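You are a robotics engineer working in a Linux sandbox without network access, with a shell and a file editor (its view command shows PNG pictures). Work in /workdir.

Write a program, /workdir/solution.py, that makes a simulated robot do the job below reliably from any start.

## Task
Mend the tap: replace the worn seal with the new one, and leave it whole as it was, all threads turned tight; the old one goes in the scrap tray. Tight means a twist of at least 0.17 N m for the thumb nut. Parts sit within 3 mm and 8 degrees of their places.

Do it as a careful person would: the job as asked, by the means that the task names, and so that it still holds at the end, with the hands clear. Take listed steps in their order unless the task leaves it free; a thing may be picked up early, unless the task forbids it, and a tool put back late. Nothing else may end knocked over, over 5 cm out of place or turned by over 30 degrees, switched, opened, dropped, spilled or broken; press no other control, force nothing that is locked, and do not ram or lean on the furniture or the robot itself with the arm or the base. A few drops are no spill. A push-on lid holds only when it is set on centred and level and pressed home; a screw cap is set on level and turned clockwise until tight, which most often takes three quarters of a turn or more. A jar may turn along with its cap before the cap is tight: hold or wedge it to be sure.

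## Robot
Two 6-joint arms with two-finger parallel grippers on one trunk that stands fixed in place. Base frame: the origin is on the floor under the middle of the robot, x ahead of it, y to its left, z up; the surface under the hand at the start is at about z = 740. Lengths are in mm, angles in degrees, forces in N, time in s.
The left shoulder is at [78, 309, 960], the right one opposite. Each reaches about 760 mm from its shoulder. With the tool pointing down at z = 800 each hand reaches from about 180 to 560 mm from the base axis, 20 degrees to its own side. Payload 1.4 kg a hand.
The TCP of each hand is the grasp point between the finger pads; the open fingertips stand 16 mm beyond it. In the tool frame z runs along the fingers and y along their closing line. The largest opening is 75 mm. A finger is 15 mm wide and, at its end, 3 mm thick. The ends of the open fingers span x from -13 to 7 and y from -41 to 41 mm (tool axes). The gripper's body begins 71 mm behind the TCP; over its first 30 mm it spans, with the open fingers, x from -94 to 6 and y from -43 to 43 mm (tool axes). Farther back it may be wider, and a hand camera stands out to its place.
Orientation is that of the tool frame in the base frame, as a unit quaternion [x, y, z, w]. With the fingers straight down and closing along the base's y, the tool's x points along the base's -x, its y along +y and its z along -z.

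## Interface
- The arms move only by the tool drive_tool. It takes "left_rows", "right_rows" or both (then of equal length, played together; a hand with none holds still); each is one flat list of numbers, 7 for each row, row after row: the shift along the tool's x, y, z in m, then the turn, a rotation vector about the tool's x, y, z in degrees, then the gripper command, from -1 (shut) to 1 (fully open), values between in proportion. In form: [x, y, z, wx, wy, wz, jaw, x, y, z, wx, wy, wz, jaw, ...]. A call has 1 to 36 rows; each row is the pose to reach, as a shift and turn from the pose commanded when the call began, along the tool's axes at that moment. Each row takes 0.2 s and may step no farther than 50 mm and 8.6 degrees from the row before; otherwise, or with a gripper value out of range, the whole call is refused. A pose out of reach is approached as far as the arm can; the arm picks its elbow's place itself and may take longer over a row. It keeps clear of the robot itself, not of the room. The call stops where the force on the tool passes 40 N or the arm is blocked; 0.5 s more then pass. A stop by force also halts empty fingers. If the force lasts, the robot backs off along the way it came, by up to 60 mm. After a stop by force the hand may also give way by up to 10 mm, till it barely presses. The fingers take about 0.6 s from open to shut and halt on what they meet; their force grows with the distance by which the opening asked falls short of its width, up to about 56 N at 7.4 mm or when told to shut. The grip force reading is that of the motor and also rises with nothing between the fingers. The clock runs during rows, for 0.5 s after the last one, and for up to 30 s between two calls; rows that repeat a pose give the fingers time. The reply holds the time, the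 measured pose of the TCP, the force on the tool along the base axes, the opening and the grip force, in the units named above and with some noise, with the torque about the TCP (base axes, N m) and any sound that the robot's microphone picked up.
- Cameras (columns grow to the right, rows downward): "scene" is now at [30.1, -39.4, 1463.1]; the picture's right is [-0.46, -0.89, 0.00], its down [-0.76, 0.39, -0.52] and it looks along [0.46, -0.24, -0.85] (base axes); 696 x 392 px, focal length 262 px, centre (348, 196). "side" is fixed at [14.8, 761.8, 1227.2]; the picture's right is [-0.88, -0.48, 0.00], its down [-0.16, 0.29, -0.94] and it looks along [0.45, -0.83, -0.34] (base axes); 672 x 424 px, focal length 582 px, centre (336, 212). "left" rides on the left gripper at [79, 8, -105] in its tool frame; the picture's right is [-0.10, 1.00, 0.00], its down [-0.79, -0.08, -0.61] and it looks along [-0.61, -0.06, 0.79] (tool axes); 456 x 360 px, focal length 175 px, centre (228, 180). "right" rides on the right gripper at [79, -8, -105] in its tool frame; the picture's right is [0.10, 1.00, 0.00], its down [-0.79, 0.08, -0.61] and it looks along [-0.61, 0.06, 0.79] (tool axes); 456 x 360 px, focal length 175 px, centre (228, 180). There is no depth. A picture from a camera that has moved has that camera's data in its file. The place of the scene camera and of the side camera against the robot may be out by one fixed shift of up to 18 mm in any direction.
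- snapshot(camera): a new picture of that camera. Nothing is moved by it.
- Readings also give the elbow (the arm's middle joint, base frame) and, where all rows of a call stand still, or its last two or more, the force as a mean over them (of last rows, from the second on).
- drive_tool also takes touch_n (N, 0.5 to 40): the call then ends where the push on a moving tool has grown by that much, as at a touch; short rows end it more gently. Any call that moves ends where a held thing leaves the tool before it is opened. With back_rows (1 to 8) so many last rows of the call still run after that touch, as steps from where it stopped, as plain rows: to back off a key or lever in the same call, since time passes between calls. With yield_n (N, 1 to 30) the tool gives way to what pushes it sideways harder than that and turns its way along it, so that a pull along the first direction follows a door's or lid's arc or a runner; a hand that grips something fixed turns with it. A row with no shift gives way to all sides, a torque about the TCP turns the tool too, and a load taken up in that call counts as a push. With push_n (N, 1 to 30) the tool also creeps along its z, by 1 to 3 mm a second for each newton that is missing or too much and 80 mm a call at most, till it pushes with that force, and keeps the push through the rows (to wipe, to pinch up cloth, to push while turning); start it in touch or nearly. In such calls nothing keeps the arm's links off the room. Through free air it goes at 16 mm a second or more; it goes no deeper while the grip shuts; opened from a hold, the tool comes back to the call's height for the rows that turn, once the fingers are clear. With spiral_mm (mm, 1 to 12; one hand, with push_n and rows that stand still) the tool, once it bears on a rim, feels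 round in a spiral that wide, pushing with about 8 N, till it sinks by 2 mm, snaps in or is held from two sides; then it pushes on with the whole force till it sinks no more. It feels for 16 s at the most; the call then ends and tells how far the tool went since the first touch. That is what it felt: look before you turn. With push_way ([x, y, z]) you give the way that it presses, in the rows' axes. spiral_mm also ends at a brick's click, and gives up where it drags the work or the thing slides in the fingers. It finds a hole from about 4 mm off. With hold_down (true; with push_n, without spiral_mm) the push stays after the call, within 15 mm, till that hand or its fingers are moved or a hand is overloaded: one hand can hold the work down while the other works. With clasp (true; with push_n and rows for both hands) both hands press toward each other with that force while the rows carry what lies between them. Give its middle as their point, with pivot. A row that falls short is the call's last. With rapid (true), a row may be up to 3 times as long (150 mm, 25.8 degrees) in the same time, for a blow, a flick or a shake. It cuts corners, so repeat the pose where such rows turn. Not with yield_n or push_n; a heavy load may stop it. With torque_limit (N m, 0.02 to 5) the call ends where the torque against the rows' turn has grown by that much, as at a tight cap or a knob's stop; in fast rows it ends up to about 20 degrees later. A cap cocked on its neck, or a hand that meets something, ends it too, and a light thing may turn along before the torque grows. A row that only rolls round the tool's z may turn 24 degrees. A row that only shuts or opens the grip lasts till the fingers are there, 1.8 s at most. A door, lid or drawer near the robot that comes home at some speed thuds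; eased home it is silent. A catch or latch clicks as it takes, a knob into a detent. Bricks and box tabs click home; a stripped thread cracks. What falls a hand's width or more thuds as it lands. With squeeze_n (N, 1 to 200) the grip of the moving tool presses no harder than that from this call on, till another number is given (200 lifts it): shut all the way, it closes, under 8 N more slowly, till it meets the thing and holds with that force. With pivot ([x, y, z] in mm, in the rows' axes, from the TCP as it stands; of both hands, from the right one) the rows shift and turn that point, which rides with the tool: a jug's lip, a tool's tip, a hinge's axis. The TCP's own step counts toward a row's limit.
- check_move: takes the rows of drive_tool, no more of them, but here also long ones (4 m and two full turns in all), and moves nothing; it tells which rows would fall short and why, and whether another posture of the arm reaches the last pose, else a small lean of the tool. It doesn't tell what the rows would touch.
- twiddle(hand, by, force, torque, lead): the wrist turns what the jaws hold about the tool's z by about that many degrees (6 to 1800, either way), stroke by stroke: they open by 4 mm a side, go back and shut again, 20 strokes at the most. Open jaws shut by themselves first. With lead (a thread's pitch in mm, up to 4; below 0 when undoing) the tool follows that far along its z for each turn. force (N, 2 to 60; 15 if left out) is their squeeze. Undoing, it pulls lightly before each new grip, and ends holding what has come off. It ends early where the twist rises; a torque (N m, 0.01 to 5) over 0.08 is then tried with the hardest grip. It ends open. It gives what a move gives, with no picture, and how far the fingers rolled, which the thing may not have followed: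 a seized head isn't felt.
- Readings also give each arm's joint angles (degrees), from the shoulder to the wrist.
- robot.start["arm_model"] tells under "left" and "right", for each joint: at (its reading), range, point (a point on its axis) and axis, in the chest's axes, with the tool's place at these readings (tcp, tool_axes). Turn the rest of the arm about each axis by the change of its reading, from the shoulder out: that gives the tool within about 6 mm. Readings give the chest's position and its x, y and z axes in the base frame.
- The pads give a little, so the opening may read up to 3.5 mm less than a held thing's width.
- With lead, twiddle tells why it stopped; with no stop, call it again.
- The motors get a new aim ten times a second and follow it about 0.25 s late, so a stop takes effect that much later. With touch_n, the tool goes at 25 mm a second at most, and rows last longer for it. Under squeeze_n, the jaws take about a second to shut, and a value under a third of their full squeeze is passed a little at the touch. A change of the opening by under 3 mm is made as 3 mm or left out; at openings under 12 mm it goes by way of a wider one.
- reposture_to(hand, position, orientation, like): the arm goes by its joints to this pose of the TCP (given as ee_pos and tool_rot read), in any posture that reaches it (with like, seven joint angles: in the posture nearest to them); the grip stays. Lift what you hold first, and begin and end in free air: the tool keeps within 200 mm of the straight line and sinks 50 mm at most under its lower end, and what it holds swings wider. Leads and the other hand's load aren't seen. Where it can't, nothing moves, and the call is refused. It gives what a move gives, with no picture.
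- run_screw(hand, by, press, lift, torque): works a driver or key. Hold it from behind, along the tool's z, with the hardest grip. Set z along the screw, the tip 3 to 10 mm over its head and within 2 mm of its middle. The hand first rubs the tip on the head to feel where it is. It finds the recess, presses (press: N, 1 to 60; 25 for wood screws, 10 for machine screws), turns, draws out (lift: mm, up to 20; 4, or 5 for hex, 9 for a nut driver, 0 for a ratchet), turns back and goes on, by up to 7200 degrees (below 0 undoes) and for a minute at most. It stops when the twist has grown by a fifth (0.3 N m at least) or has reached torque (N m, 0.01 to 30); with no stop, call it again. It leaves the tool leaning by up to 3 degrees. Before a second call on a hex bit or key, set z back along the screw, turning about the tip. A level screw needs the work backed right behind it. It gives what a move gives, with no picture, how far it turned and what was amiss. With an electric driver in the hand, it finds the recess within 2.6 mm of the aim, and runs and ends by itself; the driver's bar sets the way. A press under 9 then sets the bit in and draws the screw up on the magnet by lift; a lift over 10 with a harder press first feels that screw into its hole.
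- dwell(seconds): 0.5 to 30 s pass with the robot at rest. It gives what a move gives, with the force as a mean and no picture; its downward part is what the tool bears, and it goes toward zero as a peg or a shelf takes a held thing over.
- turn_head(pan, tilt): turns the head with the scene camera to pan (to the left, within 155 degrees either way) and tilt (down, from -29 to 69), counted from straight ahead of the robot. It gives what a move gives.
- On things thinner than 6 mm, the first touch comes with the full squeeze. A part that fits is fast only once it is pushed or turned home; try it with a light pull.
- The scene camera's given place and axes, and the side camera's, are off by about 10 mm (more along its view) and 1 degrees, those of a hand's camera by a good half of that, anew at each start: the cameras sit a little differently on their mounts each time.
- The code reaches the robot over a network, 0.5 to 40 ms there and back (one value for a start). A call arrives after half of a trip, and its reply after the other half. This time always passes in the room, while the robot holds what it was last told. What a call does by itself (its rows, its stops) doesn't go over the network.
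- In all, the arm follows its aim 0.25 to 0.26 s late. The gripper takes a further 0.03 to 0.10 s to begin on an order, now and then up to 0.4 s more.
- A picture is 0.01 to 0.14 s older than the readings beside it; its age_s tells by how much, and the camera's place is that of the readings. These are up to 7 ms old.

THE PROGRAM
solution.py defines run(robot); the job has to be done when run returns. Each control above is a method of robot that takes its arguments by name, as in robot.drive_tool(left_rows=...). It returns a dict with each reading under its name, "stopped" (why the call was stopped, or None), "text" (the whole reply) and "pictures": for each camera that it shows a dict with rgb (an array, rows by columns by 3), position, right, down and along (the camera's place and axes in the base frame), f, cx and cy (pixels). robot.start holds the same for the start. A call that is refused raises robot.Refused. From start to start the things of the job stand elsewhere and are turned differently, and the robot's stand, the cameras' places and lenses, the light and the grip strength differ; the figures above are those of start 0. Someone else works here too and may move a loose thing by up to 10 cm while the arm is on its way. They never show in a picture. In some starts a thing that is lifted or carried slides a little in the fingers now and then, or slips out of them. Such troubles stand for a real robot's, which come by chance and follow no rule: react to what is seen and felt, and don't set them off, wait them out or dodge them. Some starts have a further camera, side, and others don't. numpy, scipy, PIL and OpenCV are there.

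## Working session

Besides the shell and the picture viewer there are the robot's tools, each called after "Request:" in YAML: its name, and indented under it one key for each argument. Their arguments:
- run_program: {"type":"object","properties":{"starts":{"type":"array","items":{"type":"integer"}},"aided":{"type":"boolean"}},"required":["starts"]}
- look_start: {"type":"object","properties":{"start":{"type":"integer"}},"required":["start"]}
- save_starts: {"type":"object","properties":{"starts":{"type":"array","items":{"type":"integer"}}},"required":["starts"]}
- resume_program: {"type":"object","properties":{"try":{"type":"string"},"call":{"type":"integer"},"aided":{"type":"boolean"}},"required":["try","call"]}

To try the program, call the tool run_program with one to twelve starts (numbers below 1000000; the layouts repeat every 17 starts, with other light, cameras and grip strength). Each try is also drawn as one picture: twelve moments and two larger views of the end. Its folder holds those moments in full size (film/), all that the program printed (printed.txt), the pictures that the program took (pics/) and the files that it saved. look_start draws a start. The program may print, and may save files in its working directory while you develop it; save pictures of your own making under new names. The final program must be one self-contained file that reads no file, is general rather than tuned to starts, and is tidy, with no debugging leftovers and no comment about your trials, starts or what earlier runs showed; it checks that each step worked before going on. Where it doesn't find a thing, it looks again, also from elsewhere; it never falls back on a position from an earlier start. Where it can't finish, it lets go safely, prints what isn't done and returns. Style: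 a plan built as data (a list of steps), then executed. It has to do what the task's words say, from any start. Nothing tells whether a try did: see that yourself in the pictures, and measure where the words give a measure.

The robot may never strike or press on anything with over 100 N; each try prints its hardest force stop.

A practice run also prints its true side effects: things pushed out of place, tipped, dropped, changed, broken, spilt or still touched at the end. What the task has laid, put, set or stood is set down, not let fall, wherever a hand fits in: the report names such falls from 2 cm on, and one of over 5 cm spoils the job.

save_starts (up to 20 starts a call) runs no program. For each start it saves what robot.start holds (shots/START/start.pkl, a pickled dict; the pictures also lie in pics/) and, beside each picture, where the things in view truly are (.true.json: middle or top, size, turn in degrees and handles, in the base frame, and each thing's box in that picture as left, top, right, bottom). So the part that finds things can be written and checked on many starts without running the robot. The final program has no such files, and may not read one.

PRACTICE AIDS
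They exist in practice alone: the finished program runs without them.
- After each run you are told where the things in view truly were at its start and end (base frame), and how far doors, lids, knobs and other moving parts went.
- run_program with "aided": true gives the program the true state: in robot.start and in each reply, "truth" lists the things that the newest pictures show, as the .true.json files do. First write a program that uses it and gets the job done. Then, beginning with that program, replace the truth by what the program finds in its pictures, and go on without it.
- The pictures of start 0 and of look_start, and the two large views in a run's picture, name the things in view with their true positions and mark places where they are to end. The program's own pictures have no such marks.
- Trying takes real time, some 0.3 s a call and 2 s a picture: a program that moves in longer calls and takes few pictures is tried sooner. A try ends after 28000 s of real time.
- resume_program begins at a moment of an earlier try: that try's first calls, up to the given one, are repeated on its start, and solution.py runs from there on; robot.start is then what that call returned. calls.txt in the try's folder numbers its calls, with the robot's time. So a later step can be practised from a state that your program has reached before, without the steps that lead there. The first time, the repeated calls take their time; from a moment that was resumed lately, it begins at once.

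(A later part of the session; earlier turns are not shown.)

```bash
cd /workdir && ls -la . src dev runs
```

```text
.:
total 76
drwxr-xr-x  9 agent agent  4096 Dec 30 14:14 .
drwxr-xr-x 22 root  root   4096 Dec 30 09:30 ..
drwxr-xr-x  2 agent agent  4096 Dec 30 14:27 __pycache__
-rwxr-xr-x  1 agent agent   131 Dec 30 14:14 build.sh
drwxr-xr-x  2 agent agent  4096 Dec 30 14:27 dev
drwxr-xr-x  2 agent agent  4096 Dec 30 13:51 pics
drwxr-xr-x 12 agent agent  4096 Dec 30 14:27 runs
drwxr-xr-x 19 agent agent  4096 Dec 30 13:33 shots
-rw-r--r--  1 agent agent 30906 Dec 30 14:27 solution.py
drwxr-xr-x  2 agent agent  4096 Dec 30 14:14 src
drwxr-xr-x  3 agent agent  4096 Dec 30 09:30 start0

dev:
total 28316
drwxr-xr-x 2 agent agent     4096 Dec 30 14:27 .
drwxr-xr-x 9 agent agent     4096 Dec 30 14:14 ..
-rw-r--r-- 1 agent agent     2778 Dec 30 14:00 bundle.py
-rw-r--r-- 1 agent agent     1339 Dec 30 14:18 common.py
-rw-r--r-- 1 agent agent     1605 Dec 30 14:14 dbg.py
-rw-r--r-- 1 agent agent     2414 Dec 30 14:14 exp1.py
-rw-r--r-- 1 agent agent     1353 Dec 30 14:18 exp2.py
-rw-r--r-- 1 agent agent     1172 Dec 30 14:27 exp3.py
-rw-r--r-- 1 agent agent     9123 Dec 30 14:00 geo.py
-rw-r--r-- 1 agent agent     1775 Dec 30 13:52 kin.py
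-rw-r--r-- 1 agent agent     3457 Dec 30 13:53 lib0.py
-rw-r--r-- 1 agent agent     1828 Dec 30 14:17 load.py
-rw-r--r-- 1 agent agent      672 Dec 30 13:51 mont.py
-rw-r--r-- 1 agent agent      478 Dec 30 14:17 show.py
-rw-r--r-- 1 agent agent     1798 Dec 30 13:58 t1.py
-rw-r--r-- 1 agent agent      830 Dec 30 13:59 t2.py
-rw-r--r-- 1 agent agent     1832 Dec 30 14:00 t3.py
-rw-r--r-- 1 agent agent     2893 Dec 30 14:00 t4.py
-rw-r--r-- 1 agent agent     1445 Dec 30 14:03 t5.py
-rw-r--r-- 1 agent agent     1214 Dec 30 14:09 t6.py
-rw-r--r-- 1 agent agent      808 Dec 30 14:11 t7.py
-rw-r--r-- 1 agent agent 28898474 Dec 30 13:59 v1.pkl

runs:
total 48
drwxr-xr-x 12 agent agent 4096 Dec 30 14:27 .
drwxr-xr-x  9 agent agent 4096 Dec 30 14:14 ..
drwxr-xr-x  4 agent agent 4096 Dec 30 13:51 002_start0
drwxr-xr-x  4 agent agent 4096 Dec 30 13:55 003_start16
drwxr-xr-x  4 agent agent 4096 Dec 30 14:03 004_start10
drwxr-xr-x  4 agent agent 4096 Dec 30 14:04 005_start10
drwxr-xr-x  4 agent agent 4096 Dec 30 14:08 006_start10
drwxr-xr-x  4 agent agent 4096 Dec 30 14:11 007_start11
drwxr-xr-x  4 agent agent 4096 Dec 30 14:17 008_start16
drwxr-xr-x  4 agent agent 4096 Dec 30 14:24 009_start16
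drwxr-xr-x  4 agent agent 4096 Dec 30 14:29 010_start3
drwxr-xr-x  4 agent agent 4096 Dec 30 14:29 010_start7

src:
total 44
drwxr-xr-x 2 agent agent 4096 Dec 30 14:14 .
drwxr-xr-x 9 agent agent 4096 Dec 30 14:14 ..
-rw-r--r-- 1 agent agent 2259 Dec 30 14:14 a_geo.py
-rw-r--r-- 1 agent agent 5340 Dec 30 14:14 b_shapes.py
-rw-r--r-- 1 agent agent 6375 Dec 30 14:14 c_vision.py
-rw-r--r-- 1 agent agent 9095 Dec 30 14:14 d_arm.py
-rw-r--r-- 1 agent agent 3721 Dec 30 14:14 e_rig.py
```

```bash
cd /workdir && cat src/a_geo.py src/b_shapes.py src/c_vision.py
```

```text
"""Mend the filling tap: strip it down to the seal, swap the seal, build it up again and tighten it.

Lengths are in mm and angles in degrees. The work is planned in the stand's frame: its origin lies on the
board under the middle of the tap, z is up, the studs stand along y and the lever is on the side of -x.
The arms are soft and misread their place, so every pose that matters comes from the hand cameras, by
fitting the edges of simple solids to the pictures.
"""
import itertools

import cv2
import numpy as np
from scipy.ndimage import gaussian_filter1d
from scipy.spatial.transform import Rotation


class Trouble(Exception):
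    """A step did not work."""


# ---------------------------------------------------------------- poses

UP = np.array([0.0, 0.0, 1.0])


def pose(p=(0, 0, 0), R=None):
    T = np.eye(4)
    T[:3, 3] = p
    if R is not None:
        T[:3, :3] = R
    return T


def inv(T):
    return pose(-T[:3, :3].T @ T[:3, 3], T[:3, :3].T)


def apply(T, P):
    return np.asarray(P, float) @ T[:3, :3].T + T[:3, 3]


def rot(v):
    return cv2.Rodrigues(np.radians(np.asarray(v, float)))[0]


def rotvec(R):
    return Rotation.from_matrix(R[:3, :3]).as_rotvec(degrees=True)


def nudge(T, d, about=None):
    """T turned by d[3:] about a point and shifted by d[:3], all in the outer frame."""
    about = T[:3, 3] if about is None else np.asarray(about, float)
    R = rot(d[3:])
    return pose(R @ (T[:3, 3] - about) + about + d[:3], R @ T[:3, :3])


def gap(A, B):
    """The nudge that takes B to A."""
    return np.r_[A[:3, 3] - B[:3, 3], rotvec(A[:3, :3] @ B[:3, :3].T)]


def raised(T, dz):
    return pose(T[:3, 3] + dz * UP, T[:3, :3])


def flat(x, y, z=0.0, yaw=0.0):
    return pose((x, y, z), rot(yaw * UP))


def yaw_of(T):
    return np.degrees(np.arctan2(-T[0, 1], T[1, 1]))


def lean_of(T):
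    return np.degrees(np.arccos(np.clip(T[2, 2], -1, 1)))


def hand_pose(point, yaw, tilt):
    """The fingers down at a point, closing level, reaching out by tilt toward the heading yaw."""
    return pose(point, rot(yaw * UP) @ rot((0, 180 - tilt, 0)))


def both(R):
    """A turn of axes, for shifts and turns alike."""
    return np.kron(np.eye(2), R[:3, :3])


def norm(v):
    return np.linalg.norm(v, axis=-1)


# ---------------------------------------------------------------- shapes

def oblong(hx, hy, r=0.0, at=(0, 0), n=5):
    corners = np.array([(1, 1), (-1, 1), (-1, -1), (1, -1)], float)
    if r == 0:
        return corners * (hx, hy) + at
    arcs = np.radians(90 * np.arange(4)[:, None] + np.linspace(0, 90, n))
    rounded = (corners * (hx - r, hy - r))[:, None] + r * np.stack([np.cos(arcs), np.sin(arcs)], -1)
    return rounded.reshape(-1, 2) + at


def disc(r, at=(0, 0), n=32):
    a = np.arange(n) * 2 * np.pi / n
    return np.c_[np.cos(a), np.sin(a)] * r * (0.5 + 0.5 / np.cos(np.pi / n)) + at


class Solid:
    """A convex prism or frustum. cue tells how its outline looks in a picture, crease how its inner edges do."""

    def __init__(self, outline, z0, z1, cue=None, crease=None, top=None, T=None, step=3.0, foot=True, rim=True,
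                 name=''):
        self.cue, self.crease, self.name = cue, crease, name
        n = len(outline)
        lo = np.c_[outline, np.full(n, z0)]
        hi = np.c_[outline if top is None else top, np.full(n, z1)]
        after = np.roll(np.arange(n), -1)
        sides = np.cross(lo[after] - lo, hi - lo)
        normals = np.vstack([sides / norm(sides)[:, None], UP, -UP])
        anchors = np.vstack([lo, hi[0], lo[0]])
        edges = [(hi[i], hi[after[i]], i, n) for i in range(n) if rim]
        edges += [(lo[i], lo[after[i]], i, n + 1) for i in range(n) if foot]
        edges += [(lo[i], hi[i], (i - 1) % n, i) for i in range(n) if z1 - z0 > 3]
        points, tangents, faces = [], [], []
        for a, b, face, other in edges:
            k = max(1, round(norm(b - a) / step))
            points.append(a + (b - a) * ((np.arange(k) + 0.5) / k)[:, None])
            tangents += [(b - a) / norm(b - a)] * k
            faces += [(face, other)] * k
        T = np.eye(4) if T is None else T
        self.points, self.corners = apply(T, np.vstack(points)), apply(T, np.vstack([lo, hi]))
        self.tangents, self.normals = np.array(tangents) @ T[:3, :3].T, normals @ T[:3, :3].T
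        self.faces = np.array(faces)
        self.offsets = (self.normals * apply(T, anchors)).sum(1)
        self.sharp = (self.normals[self.faces[:, 0]] * self.normals[self.faces[:, 1]]).sum(1) < 0.6
        self.middle = self.corners.mean(0)
        self.radius = norm(self.corners - self.middle).max()

    def hides(self, eye, P, margin=-0.3):
        """Which of the points P lie behind this solid, grown by margin, as seen from eye."""
        hidden = np.zeros(len(P), bool)
        rays = P - eye
        near = norm(np.cross(rays, self.middle - eye)) < (self.radius + 3 + margin) * norm(rays)
        slope = rays[near] @ self.normals.T
        with np.errstate(divide='ignore', invalid='ignore'):
            t = (self.offsets + margin - self.normals @ eye) / slope
        enter, leave = np.where(slope < 0, t, -np.inf).max(1), np.where(slope > 0, t, np.inf).min(1)
        hidden[near] = (enter < leave) & (enter < 1) & (leave > 0)
        return hidden

    def distance(self, P):
        return (P @ self.normals.T - self.offsets).max(1)


STUD_Y = 46.0
STUD_TOP = 104.0
SEAT_Z = {'seal': 42.0, 'body': 50.0, 'flange': 84.0, 'nut': 93.0}
TRAY_Y = -265.0

STAND = [
    Solid(oblong(130, 350), -12, 0, 'green', step=10, name='board'),
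    Solid(oblong(55.2, 75.2, 3.5, n=3), 2.8, 16, 'on green', name='base'),
    Solid(oblong(5, 40.4, at=(-43.1, 0)), 17.9, 18, 'light', 'light', foot=False, name='label'),
    Solid(disc(16), 16, 36),
    Solid(oblong(23.1, 56.1, 8), 36, 46, 'any', 'any', name='low'),
] + [Solid(disc(3, (0, y), 12), 46, STUD_TOP) for y in (STUD_Y, -STUD_Y)]

SHAPES = {
    'tray': [Solid(oblong(40.9, 49.9, 9), 0, 27.5, 'red', top=oblong(45.5, 54.5, 9), name='tray')],
    'nut': [Solid(disc(11.9), 3, 16, 'brass', name='nut')],
    'flange': [
        Solid(oblong(23.1, 56.1, 8), 0.2, 9.1, 'any', 'any', name='plate'),
        Solid(disc(13.9), 9, 14, 'any', 'any', foot=False, name='collar'),
        Solid(disc(8.9), 14, 57, 'any', foot=False, name='nozzle'),
    ],
    'body': [
        Solid(disc(21), 0, 34),
        Solid(oblong(8, 55), 10, 26),
        Solid(oblong(2.8, 28.8, at=(-29.5, -58.1)), 10.8, 26.7, 'red', name='lever'),
        Solid(oblong(1.5, 20, at=(-29.5, -12)), 12, 25),
        Solid(oblong(8, 7, at=(-28, 0)), 12, 25),
    ],
    'seal': [Solid(disc(18), 0, 12, 'any', 'any', name='ring')],
}

# The hand's frame has the tool's axes and lies at the middle of the pads' ends, a little past the TCP.
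PADS = pose((-4, 0, 9))
# Sections of a finger in the tool's frame: z, back x, front x, thickness.
FINGER = [(16, -7.5, 2.9, 2.5), (8, -15.3, 3.0, 4.2), (-2, -22.8, 3.2, 5.7), (-14, -30.1, 3.3, 8.5),
          (-30, -38.8, 3.5, 15.3), (-50, -70.0, 3.8, 23.4), (-66, -90.0, 4.0, 30.0)]


def fingers(opening):
    solids = []
    for side in (1, -1):
        cuts = [oblong((front - back) / 2, t / 2, at=((front + back) / 2, side * (opening + t) / 2))
                for _, back, front, t in FINGER]
        for i in range(len(FINGER) - 1):
            solids.append(Solid(cuts[i + 1], FINGER[i + 1][0], FINGER[i][0], 'dark' if i < 4 else None, top=cuts[i],
                                T=inv(PADS), step=1.5, foot=False, rim=i == 0))
    return solids + [Solid(oblong(52, 62, at=(-44, 0)), -130, -58, T=inv(PADS), step=15)]


# ---------------------------------------------------------------- pictures

# Weights of red, green and blue that fall from the inside of an outline to its outside.
CUES = {'green': (-0.5, 1, -0.5), 'on green': (0.5, -1, 0.5), 'red': (1, -0.7, -0.3), 'brass': (0.8, 0.1, -0.9),
        'light': (0.4, 0.3, 0.3), 'dark': (-0.4, -0.3, -0.3)}


class Picture:
    def __init__(self, data):
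        self.rgb = np.asarray(data['rgb'])
        self.image = self.rgb.astype(np.float32)
        self.focal = float(data['f'])
        self.centre = np.array([data['cx'], data['cy']], float) - 0.5
        axes = np.column_stack([data['right'], data['down'], data['along']])
        self.read = pose(data['position'], Rotation.from_matrix(axes).as_matrix())
        self.size = np.array(self.rgb.shape[1::-1])

    def project(self, P):
        return self.focal * P[..., :2] / np.maximum(P[..., 2:], 1e-3) + self.centre

    def ray(self, uv):
        uv = np.asarray(uv, float)
        return np.concatenate([(uv - self.centre) / self.focal, np.ones(uv.shape[:-1] + (1,))], -1)

    def shows(self, P, margin=3):
        uv = self.project(P)
        return (P[..., 2] > 25) & (uv > margin).all(-1) & (uv < self.size - 1 - margin).all(-1)

    def sample(self, uv):
        uv = uv.astype(np.float32)
        return cv2.remap(self.image, uv[..., 0], uv[..., 1], cv2.INTER_CUBIC, borderMode=cv2.BORDER_REPLICATE)


def unhidden(P, groups, margin):
    """Which points of the camera's frame no solid hides; groups holds (solids, pose in the camera's frame)."""
    free = np.ones(len(P), bool)
    for solids, T in groups:
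        back = inv(T)
        local = apply(back, P)
        for solid in solids:
            free[free] = ~solid.hides(back[:3, 3], local[free], margin)
    return free


def outline(pic, solids, T, others=()):
    """The edge points that a thing at T in the camera's frame shows, with their outward normals in the picture."""
    eye = inv(T)[:3, 3]
    points, tangents, middles, cues, who = [], [], [], [], []
    for solid in solids:
        front = (solid.normals @ eye > solid.offsets)[solid.faces]
        for chosen, cue in ((front[:, 0] != front[:, 1], solid.cue), (front.all(1) & solid.sharp, solid.crease)):
            if cue:
                points.append(solid.points[chosen])
                tangents.append(solid.tangents[chosen])
                middles.append(np.tile(solid.middle, (chosen.sum(), 1)))
                cues += [cue] * chosen.sum()
                who += [solid.name] * chosen.sum()
    points = np.vstack(points)
    P = apply(T, points)
    seen = pic.shows(P)
    seen[seen] = unhidden(P[seen], [(solids, T)], -0.3)
    seen[seen] = unhidden(P[seen], others, 0.8)
    planes = np.cross(P, np.vstack(tangents) @ T[:3, :3].T)
    planes *= -np.sign((planes * apply(T, np.vstack(middles))).sum(1))[:, None]
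    edges = dict(point=points, uv=pic.project(P), cue=np.array(cues), who=np.array(who),
                 normal=planes[:, :2] / np.maximum(norm(planes[:, :2]), 1e-9)[:, None])
    return {key: value[seen] for key, value in edges.items()}


def seek(pic, edges, reach):
    """How far along each normal the likeliest edge lies, in pixels, and how clear it is (0 to 1)."""
    t = np.arange(-reach - 2, reach + 2.01, 0.5)
    line = edges['uv'][:, None] + edges['normal'][:, None] * t[:, None]
    along = (edges['normal'][:, ::-1] * (1, -1))[:, None]
    profile = sum(pic.sample(line + k * along) for k in (-1, 0, 1)) / 3
    fall = -2 * gaussian_filter1d(profile, 1.3, axis=1, order=1)
    strength = norm(fall) / 1.7
    for cue, weights in CUES.items():
        strength[edges['cue'] == cue] = fall[edges['cue'] == cue] @ weights
    strength = strength[:, 3:-3] / np.sqrt(np.maximum(profile.mean((1, 2)), 25) / 100)[:, None]
    t, mid = t[4:-4], strength[:, 1:-1]
    peak = (mid >= strength[:, :-2]) & (mid > strength[:, 2:]) & (mid > 2)
    merit = np.where(peak, np.sqrt(np.abs(mid)) * np.exp(-0.5 * (t / (0.8 * reach)) ** 2), 0)
    best, rows = merit.argmax(1), np.arange(len(merit))
    a, b, c = (strength[rows, best + k] for k in range(3))
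    found = merit.max(1) > 0
    offset = t[best] + 0.25 * (a - c) / np.minimum(a - 2 * b + c, -1e-6)
    return np.where(found, offset, 0), np.where(found, np.minimum(b / 8, 1), 0)


def sensitivity(pic, P, normals, about):
    """How far each edge point moves along its normal for a nudge about a point."""
    g = np.c_[normals, -(normals * P[:, :2]).sum(1) / P[:, 2]] * (pic.focal / P[:, 2:])
    return np.c_[g, np.radians(np.cross(P - about, g))]


class Fit:
    """The pose of a thing in a camera's frame, from its edges and from a guess with the covariance spread.

    Nudges are taken about the thing's origin. score is the share of its visible edges that were found.
    """

    def __init__(self, pic, solids, guess, spread, reaches, others=(), start=None):
        self.T = guess if start is None else start
        self.score, self.count, self.gain = 0.0, 0, np.zeros((6, 6))
        belief = np.linalg.inv(spread)
        for reach in reaches:
            edges = outline(pic, solids, self.T, others)
            coloured = edges['cue'] != 'any'
            if reach > 5 and coloured.sum() > 20:
                edges = {key: value[coloured] for key, value in edges.items()}
            if len(edges['uv']) < 8:
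                self.score, self.count = 0.0, 0
                return
            offset, clear = seek(pic, edges, reach)
            goal = edges['uv'] + edges['normal'] * offset[:, None]
            for scale in reach * np.array([0.5, 0.35, 0.25, 0.25]):
                P = apply(self.T, edges['point'])
                miss = ((goal - pic.project(P)) * edges['normal']).sum(1)
                J = sensitivity(pic, P, edges['normal'], self.T[:3, 3])
                weight = 0.25 * clear / (scale * (1 + (miss / scale) ** 2)) ** 2
                self.gain = J.T @ (J * weight[:, None])
                pull = J.T @ (weight * miss) + belief @ gap(guess, self.T)
                self.T = nudge(self.T, np.linalg.solve(self.gain + belief, pull))
            self.score = np.mean((clear > 0.3) & (np.abs(miss) < 0.8))
            self.count = len(miss)


def spread_of(sigmas, axes):
    """The covariance of a nudge with these errors along and about the given axes."""
    return both(axes) @ np.diag(np.square(sigmas)) @ both(axes).T
```

```bash
cd /workdir && cat src/d_arm.py src/e_rig.py
```

```text
# ---------------------------------------------------------------- arms

FRICTION = np.array([0.32, 1.15, 0.75, 0.65, 0.6, 0.55])  # how far each joint trails its command
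PLAY = np.array([0.2, 0.1, 0.1, 0.1, 0.12, 0.15])
SLIP = np.array([0.12, 0.16, 0.2, 0.2, 0.12, 0.15])  # how unevenly each joint comes to rest
WIDEST = 75.0


class Arm:
    """One arm: its kinematics, and moves in the stand's frame that lead each joint by its friction."""

    def __init__(self, rig, side, index):
        start = rig.robot.start
        model = start['arm_model'][side]
        chest = pose(start['chest position'], np.transpose(start['chest axes']))
        self.rig, self.robot, self.side = rig, rig.robot, side
        self.sign = 1 if side == 'left' else -1
        self.errors = slice(6 * index, 6 * index + 6)
        self.used = [i for i, (low, high) in enumerate(model['range']) if high > low]
        self.zero = np.array(model['at'])[self.used]
        self.limits = np.array(model['range'])[self.used]
        self.pivots = apply(chest, np.array(model['point'])[self.used])
        axes = np.array(model['axis'])[self.used] @ chest[:3, :3].T
        self.axes = axes / norm(axes)[:, None]
        tool_axes = Rotation.from_matrix(np.transpose(model['tool_axes'])).as_matrix()
        self.home = chest @ pose(model['tcp'], tool_axes) @ PADS
        self.note(start)
        self.command = self.forward(self.q)[0]
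        self.mount_read = inv(Picture(start['pictures'][side]).read) @ self.forward(self.q)[0]
        self.mount = self.mount_read
        self.sag, self.way = np.zeros(6), np.zeros(6)
        self.jaw = WIDEST
        self.travel = np.zeros(6)
        self.held = None

    # ---- kinematics in the base frame

    def forward(self, q):
        """The hand's pose at these joint angles, and its nudge for a degree of each joint."""
        T, axes, pivots = np.eye(4), [], []
        for axis, pivot, angle in zip(self.axes, self.pivots, q - self.zero):
            axes.append(T[:3, :3] @ axis)
            pivots.append(apply(T, pivot))
            R = rot(axis * angle)
            T = T @ pose(pivot - R @ pivot, R)
        T = T @ self.home
        return T, np.c_[np.radians(np.cross(axes, T[:3, 3] - pivots)), axes].T

    def inverse(self, goal, q):
        """The joint angles near q that reach the goal, or None."""
        for _ in range(40):
            T, J = self.forward(q)
            miss = gap(goal, T)
            if norm(miss) < 0.02:
                inside = (q > self.limits[:, 0] + 3) & (q < self.limits[:, 1] - 3)
                return q if inside.all() and q[2] > 22 else None
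            step = np.linalg.solve(J.T @ J + 1e-3 * np.eye(6), J.T @ miss)
            q = q + step * min(1, 15 / np.abs(step).max())
        return None

    def note(self, reply):
        q = np.array(reply[self.side + '_joint angles'], float)[self.used]
        T, J = self.forward(q)
        tcp = (T @ inv(PADS))[:3, 3]
        fine = J[:3].T @ np.linalg.solve(J[:3] @ J[:3].T + 10 * np.eye(3), reply[self.side + '_ee_pos'] - tcp)
        self.q = q + fine
        self.opening = float(reply[self.side + '_opening'])
        self.force = np.array(reply[self.side + '_force'], float)
        self.torque = np.array(reply[self.side + '_torque'], float)

    # ---- poses in the stand's frame

    @property
    def error(self):
        return self.rig.state[self.errors]

    @property
    def pose(self):
        return inv(self.rig.stand) @ self.forward(self.q + self.error)[0]

    def joints(self, T, near=None):
        """The readings at which the hand truly is at T, or None."""
        q = self.inverse(self.rig.stand @ T, (self.q if near is None else near) + self.error)
        return None if q is None else q - self.error

    def heading(self, point):
        """The direction from the arm's base to a point."""
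        d = np.asarray(point)[:2] - apply(inv(self.rig.stand), self.pivots[0])[:2]
        return np.degrees(np.arctan2(d[1], d[0]))

    # ---- moves

    def send(self, commands, jaws, **options):
        """Play joint commands with these openings as rows; returns why the call was stopped, or None."""
        rows, last = [], self.command
        for q, jaw in zip(commands, jaws):
            T = self.forward(q)[0]
            d = gap(T, last)
            pieces = int(max(norm(d[:3]) / 46, norm(d[3:]) / 8.3)) + 1
            rows += [(nudge(last, d * (k + 1) / pieces), jaw) for k in range(pieces)]
            last = T
        for first in range(0, len(rows), 36):
            frame, numbers = PADS @ inv(self.command), []
            for T, jaw in rows[first:first + 36]:
                step = frame @ T @ inv(PADS)
                numbers += [*(step[:3, 3] / 1000), *rotvec(step), 2 * jaw / WIDEST - 1]
            before = self.q
            reply = self.robot.drive_tool(**{self.side + '_rows': [float(x) for x in numbers]}, **options)
            self.note(reply)
            self.command, self.jaw = T, jaw
            self.travel += np.abs(self.q - before)
            if reply['stopped']:
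                self.command = self.forward(self.q + self.sag)[0]
                self.way = np.zeros(6)
                return reply['stopped']
        return None

    def reset(self, T):
        """Go by the joints to a pose in the base frame; from then on the commanded pose is known."""
        tcp = T @ inv(PADS)
        like = np.zeros(7)
        like[self.used] = self.q
        self.note(self.robot.reposture_to(hand=self.side, position=tcp[:3, 3].tolist(), like=like.tolist(),
                                          orientation=Rotation.from_matrix(tcp[:3, :3]).as_quat().tolist()))
        self.command, self.way = T, np.zeros(6)

    def route(self, poses, step, turn):
        """Joint angles along straight lines through the poses."""
        path, last, q = [], self.pose, self.q
        for T in poses:
            d = gap(T, last)
            pieces = int(max(norm(d[:3]) / step, norm(d[3:]) / turn)) + 1
            for k in range(pieces):
                q = self.joints(nudge(last, d * (k + 1) / pieces), q)
                if q is None:
                    raise Trouble(f'the {self.side} hand cannot reach its goal')
                path.append(q)
            last = T
        return path

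    def lead(self, path):
        """The commands that draw the joints along a path against their friction."""
        commands, at = [], self.q
        for q in path:
            moves = np.abs(q - at) > 0.15
            self.way = np.where(moves, np.sign(q - at), self.way)
            at = np.where(moves, q, at)
            commands.append(q + self.sag + self.way * FRICTION)
        return commands

    def move(self, *poses, step=25.0, turn=6.0, jaw=None, rest=2, free=True, **options):
        """Move through the poses. In free air, what is left to the goal is learnt as sag."""
        before = self.q
        path = self.route(poses, step, turn)
        commands = self.lead(path)
        commands += commands[-1:] * rest
        stopped = self.send(commands, [self.jaw if jaw is None else jaw] * len(commands), **options)
        if free and rest and not stopped:
            moved = np.abs(self.q - before) > 0.5
            self.sag += 0.3 * moved * np.clip(path[-1] - self.q, -1, 1)
        return stopped

    def grip(self, jaw, rows=4, **options):
        """Set the fingers while the joints rest in the middle of their friction."""
        self.way = np.zeros(6)
        return self.send([self.q + self.sag] * rows, [jaw] * rows, **options)

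    def settle(self, goal, within=0.8, height=1.2, lean=1.5, point=(0, 0, 0), tries=6):
        """Bring a point of the hand to where it is at the goal, moving as few joints as will do."""
        scale = 1 / np.array([within, within, height, lean, lean, lean])
        offset = pose(point)
        urge = np.zeros(6)
        for _ in range(tries):
            miss = gap(goal @ offset, self.pose @ offset) * scale
            if norm(miss[:2]) < 1 and abs(miss[2]) < 1 and norm(miss[3:]) < 1.3:
                return True
            J = both(inv(self.rig.stand)) @ self.forward(self.q + self.error)[1]
            J[:3] += np.radians(np.cross(J[3:].T, self.pose[:3, :3] @ offset[:3, 3])).T
            J *= scale[:, None]
            choices = []
            for joints in map(list, itertools.chain(*(itertools.combinations(range(6), n) for n in range(1, 7)))):
                step = np.zeros(6)
                step[joints] = np.linalg.lstsq(J[:, joints], miss, rcond=None)[0]
                cost = norm(miss - J @ step) ** 2 + np.sum((J * SLIP)[:, joints] ** 2)
                choices.append((cost, tuple(step)))
            step = np.array(min(choices)[1])
            before, way = self.q, np.sign(step)
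            urge = np.where(way == self.way, urge, 0)
            self.way = way
            if self.send([self.q + self.sag + step + way * (FRICTION + urge)] * 3, [self.jaw] * 3):
                return False
            stuck = (way != 0) & ((self.q - before) * way < 0.08)
            urge = np.where(stuck, urge + 0.15, 0)
        return False


# ---------------------------------------------------------------- what is known

class Part:
    """A loose thing: at its pose in the stand's frame, or at its grip in the frame of the hand that holds it."""

    def __init__(self, name, kind, home):
        self.name, self.kind, self.solids, self.home = name, kind, SHAPES[kind], home
        self.rest, self.arm, self.grip = home, None, None

    @property
    def pose(self):
        return self.rest if self.arm is None else self.arm.pose @ self.grip


class Rig:
    """The arms, the parts, and a Kalman filter over the joints' reading errors and the place of the stand."""

    def __init__(self, robot):
        self.robot = robot
        self.state = np.zeros(16)
        self.spread = np.diag(np.square(np.r_[np.tile([1.0, 2, 3, 3, 2, 2], 2), 12, 12, 10, 2]))
        self.left, self.right = Arm(self, 'left', 0), Arm(self, 'right', 1)
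        self.parts = {}

    @property
    def stand(self):
        return flat(*self.state[12:])

    def things(self, view, arm, but=None):
        """What may hide something in a picture of this arm's camera; view is the stand's pose in that camera."""
        groups = [(part.solids, view @ part.pose) for part in self.parts.values()
                  if part is not but and part.pose is not None]
        for other in (self.left, self.right):
            groups.append((fingers(other.opening), view @ other.pose))
        return groups if but is None else groups + [(STAND, view)]

    def view(self, arm):
        return arm.mount @ inv(arm.pose)

    def snapshot(self, camera):
        return Picture(self.robot.snapshot(camera=camera)['pictures'][camera])

    def look(self, arm):
        """Take a picture with a hand's camera and learn from it where the hand truly is."""
        pic = self.snapshot(arm.side)
        arm.q = arm.inverse(pic.read @ arm.mount_read, arm.q)
        drift = np.minimum(0.02 * arm.travel, 0.6) + PLAY * np.minimum(arm.travel + 0.5, 1.2)
        self.spread[arm.errors, arm.errors] += np.diag(drift ** 2)
        arm.travel = np.zeros(6)
        guess, state = self.view(arm), self.state
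        J = np.zeros((6, 16))
        for i in [*range(16)[arm.errors], 12, 13, 14, 15]:
            self.state = state + 0.01 * np.eye(16)[i]
            J[:, i] = gap(self.view(arm), guess) / 0.01
        self.state = state
        spread = J @ self.spread @ J.T + np.diag([0.01] * 3 + [0.001] * 3)
        doubt = 3 * np.sqrt(np.trace(spread[:2, :2])) * pic.focal / norm(guess[:3, 3])
        reaches = [r for r in (30, 24, 16, 10, 6) if r < max(doubt, 8)] + [4, 3, 2, 2]
        fit = Fit(pic, STAND, guess, spread, reaches, self.things(guess, arm))
        pic.fit = fit
        if fit.score < 0.5:
            raise Trouble('the stand is not recognised in the picture')
        kalman = self.spread @ J.T @ np.linalg.inv(spread)
        for _ in range(3):
            self.state = self.state + kalman @ gap(fit.T, self.view(arm))
        self.spread -= kalman @ (spread - np.linalg.inv(np.linalg.inv(spread) + 0.3 * fit.gain)) @ kalman.T
        return pic

    def calibrate(self, arm, pic):
        """Find where the fingers are in the camera's frame."""
        spread = spread_of([4, 4, 4, 0.4, 0.4, 0.4], np.eye(3))
        fit = Fit(pic, fingers(arm.opening), arm.mount_read, spread, [14, 12, 10, 8, 6, 4, 3, 2, 2])
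        arm.mount = fit.T
        return fit

    def locate(self, part, arm, pic, sigmas, reaches=(6, 4, 3, 2, 2)):
        """Fit a part near where it is believed to be; sigmas are its errors in the stand's axes."""
        view = self.view(arm)
        return Fit(pic, part.solids, view @ part.pose, spread_of(sigmas, view), reaches, self.things(view, arm, part))
```

```bash
cd /workdir && cat build.sh dev/dbg.py dev/common.py dev/exp2.py dev/exp3.py dev/load.py dev/show.py
```

```text
#!/bin/bash
# usage: build.sh extra files...
cd /workdir; cat src/[a-e]_*.py "$@" > solution.py; python3 -m py_compile solution.py
import pickle, time
np.set_printoptions(suppress=True, linewidth=200, precision=2)
LOG = []
class Spy:
    def __init__(s, robot): s.r = robot; s.start = robot.start; s.Refused = robot.Refused; s.last = robot.start; s.truth = robot.start.get('truth'); s.n = 0; s.time = robot.start.get('time', 0)
    def __getattr__(s, name):
        f = getattr(s.r, name)
        def call(**kw):
            r = f(**kw); s.n += 1
            if name != 'snapshot': s.last = r; s.time = r.get('time', s.time)
            if 'truth' in r: s.truth = r['truth']
            if r.get('stopped'): print('   STOPPED', s.n, r['stopped'])
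            for l in r['text'].split('\n'):
                if name != 'snapshot' and not l.startswith(('time', 'left', 'right', 'chest', 'head')): print('   TEXT', s.n, l)
            return r
        return call
def say(rig, *a): print(f'[{rig.robot.n} {rig.robot.time:.0f}s]', *a)
def keep(rig, arm, pic, tag):
    LOG.append(dict(tag=tag, n=rig.robot.n, side=arm.side, rgb=pic.rgb, read=pic.read, focal=pic.focal, centre=pic.centre, view=rig.view(arm), mount=arm.mount, opening=arm.opening, q=arm.q.copy(), state=rig.state.copy(),
                    parts={k: p.pose for k, p in rig.parts.items()}, truth=rig.robot.truth, hands={a.side: (a.pose, a.opening) for a in (rig.left, rig.right)}))
def dump(): pickle.dump(LOG, open('log.pkl', 'wb'))
def truth(rig, name): return [t for t in rig.robot.truth or [] if t['name'] == name]
def tshow(rig, *names):
    for t in rig.robot.truth or []:
        if t['name'] in names: print('     truth', t['name'], t['centre'], t['yaw'], t['tilt'])
def start_aided(robot):
    robot = Spy(robot); rig = Rig(robot)
    c = truth(rig, 'tap stand')[0]['centre']
    rig.state[12:] = c[0], c[1], 752, 0
    P = rig.parts
    P['tray'] = Part('tray', 'tray', flat(0, TRAY_Y))
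    P['body'] = Part('body', 'body', flat(0, 0, 50)); P['flange'] = Part('flange', 'flange', flat(0, 0, 84))
    P['nutL'] = Part('nutL', 'nut', flat(0, 46, 93)); P['nutR'] = Part('nutR', 'nut', flat(0, -46, 93))
    for arm in (rig.left, rig.right):
        arm.reset(hand_pose((290, arm.sign * 360, 970), 0, 10))
    return rig
def look(rig, arm, tag=''):
    before = arm.pose
    pic = rig.look(arm); keep(rig, arm, pic, tag)
    say(rig, 'look', tag, 'jump', gap(arm.pose, before), 'score', round(pic.fit.score, 2), pic.fit.count, 'err', arm.error)
    return pic
def run(robot):
    rig = start_aided(robot)
    try: body(rig)
    finally: dump()

def calib(rig, arm):
    arm.move(hand_pose((40, arm.sign*170, 110), -10*arm.sign, 15))
    pic = rig.snapshot(arm.side); f = rig.calibrate(arm, pic); say(rig, 'mount', gap(inv(arm.mount_read) @ arm.mount, np.eye(4)), f.score)
    look(rig, arm, 'cal')
def loc(rig, arm, pic, part, sig=(2, 2, 3, .1, .1, .1)):
    f = rig.locate(part, arm, pic, sig); T = inv(rig.view(arm)) @ f.T
    say(rig, part.name, T[:3, 3], rotvec(T), round(f.score, 2), f.count); return T
def body(rig):
    arm = rig.left; robot = rig.robot; nut = rig.parts['nutL']
    calib(rig, arm)
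    a, b, tilt = -75, 15, 20
    arm.move(hand_pose((0, 120, 160), -20, tilt), hand_pose((0, 50, 135), a, tilt), jaw=33)
    pic = look(rig, arm, 'above'); loc(rig, arm, pic, nut)
    for k in range(14):
        z = nut.rest[2, 3] + 10
        goal = hand_pose((0, 46, z), a, tilt)
        if k == 0: arm.move(goal, step=10)
        else: arm.move(*[hand_pose((0, 46, z), y, tilt) for y in np.linspace(b, a, 13)[1:]], turn=8.2)
        say(rig, 'back', gap(arm.pose, goal))
        if k < 2: look(rig, arm, 'back')
        arm.settle(goal, 1.2, 1.5, 3, tries=3)
        arm.grip(0, rows=3, squeeze_n=30); say(rig, 'gripped', arm.opening, robot.last['left_grip_force'], gap(arm.pose, goal), arm.force, arm.torque)
        ys = np.linspace(a, b, 13)[1:]
        for part in ((ys[:2], ys[2:6], ys[6:]) if k == 0 else (ys,)):
            arm.move(*[hand_pose((0, 46, z + (y - a) / 360 * 2), y, tilt) for y in part], turn=8.2, free=False, rest=1)
            say(rig, 'turned', gap(arm.pose, hand_pose((0, 46, z), part[-1], tilt)), arm.opening, arm.force, arm.torque)
        arm.grip(33, rows=2)
        pic = look(rig, arm, 'open'); T = loc(rig, arm, pic, nut); tshow(rig, 'thumb nut')
        nut.rest = flat(0, 46, T[2, 3])
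        if T[2, 3] > 102: break
def body(rig):
    robot = rig.robot; rng = np.random.default_rng(1); print('real', time.time())
    for arm in (rig.left, rig.right):
        calib(rig, arm); n = 0
        while n < 16:
            if n % 4 == 3: p = np.array([rng.uniform(-80, 60), arm.sign * rng.uniform(130, 200), rng.uniform(150, 160)])
            else: p = np.array([rng.uniform(-10, 40), arm.sign * rng.uniform(10, 70), rng.uniform(165, 175)])
            T = hand_pose(p, arm.heading(p) + rng.uniform(-60, 55), rng.uniform(5, 40))
            q = arm.joints(T)
            if q is None or q[2] < 40: continue
            way = rng.choice([-1, 1], 6)
            try: arm.move(raised(T, 12), rest=0, step=40, turn=8)
            except Trouble: continue
            arm.way = way
            d = np.array([1.5, 1.0, 1.2, 1.5, 2, 2])
            arm.send([q + arm.sag - way * (d + FRICTION)] * 4 + [q + arm.sag + way * FRICTION] * 4, [75] * 8)
            look(rig, arm, 'k'); LOG[-1]['way'] = way; n += 1
        arm.move(raised(arm.pose, 30)) if arm.joints(raised(arm.pose, 30)) is not None else None
        arm.move(hand_pose((-150, arm.sign * 330, 200), 0, 10))
    print('real', time.time())
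import glob, pickle, sys, os
exec(''.join(open(f).read() for f in sorted(glob.glob('/workdir/src/[a-e]_*.py'))))
from PIL import Image
np.set_printoptions(suppress=True, linewidth=200, precision=2)
def getlog(n):
    return pickle.load(open(glob.glob(f'/workdir/runs/{int(n):03d}_*/log.pkl')[0], 'rb'))
def topic(e):
    p = Picture(dict(rgb=e['rgb'], f=e['focal'], cx=e['centre'][0] + .5, cy=e['centre'][1] + .5, position=e['read'][:3, 3], right=e['read'][:3, 0], down=e['read'][:3, 1], along=e['read'][:3, 2]))
    return p
def draw(pic, es, scale=3, crop=None, label='', flip=True, gain=1.0):
    im = cv2.resize(np.clip(pic.rgb * gain, 0, 255).astype(np.uint8), None, fx=scale, fy=scale, interpolation=cv2.INTER_CUBIC)
    for e, col in zip(es, [(255, 0, 255), (0, 255, 255), (255, 255, 0), (255, 128, 0), (0, 0, 255)] * 3):
        for u in e['uv']:
            x, y = np.rint((u + .5) * scale - .5).astype(int); k = 2 if scale > 2 else 1; im[max(y, 0):y + k, max(x, 0):x + k] = col
    if crop: im = im[crop[1] * scale:crop[3] * scale, crop[0] * scale:crop[2] * scale]
    im = np.ascontiguousarray(im[::-1, ::-1] if flip else im)
    cv2.putText(im, label, (4, 14), cv2.FONT_HERSHEY_SIMPLEX, 0.5, (255, 255, 0), 1)
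    return im
def grid(ims, cols, out='/workdir/pics/m.png'):
    ims = list(ims)
    while len(ims) % cols: ims.append(np.zeros_like(ims[0]))
    Image.fromarray(np.vstack([np.hstack(ims[i:i + cols]) for i in range(0, len(ims), cols)])).save(out)
def overlay(e):
    pic = topic(e); v = e['view']
    kind = lambda k: 'nut' if 'nut' in k else 'seal' if 'seal' in k else k
    G = [(STAND, v)] + [(SHAPES[kind(k)], v @ T) for k, T in e['parts'].items() if T is not None] + [(fingers(o), v @ T) for T, o in e['hands'].values()]
    return [outline(pic, g[0], g[1], [h for h in G if h is not g]) for g in G]
# show.py run cols scale crop overlay(0/1) idx...
from load import *
log = getlog(sys.argv[1]); cols = int(sys.argv[2]); scale = int(sys.argv[3]); crop = tuple(map(int, sys.argv[4].split(','))); ov = int(sys.argv[5])
if len(sys.argv) == 6: print([(i, e['n'], e['tag']) for i, e in enumerate(log)])
else: grid([draw(topic(e), overlay(e) if ov else [], scale, crop, f"{i} n{e['n']} {e['tag']}", flip=e['side'] != 'scene') for i in map(int, sys.argv[6:]) for e in [log[i]]], cols)
```

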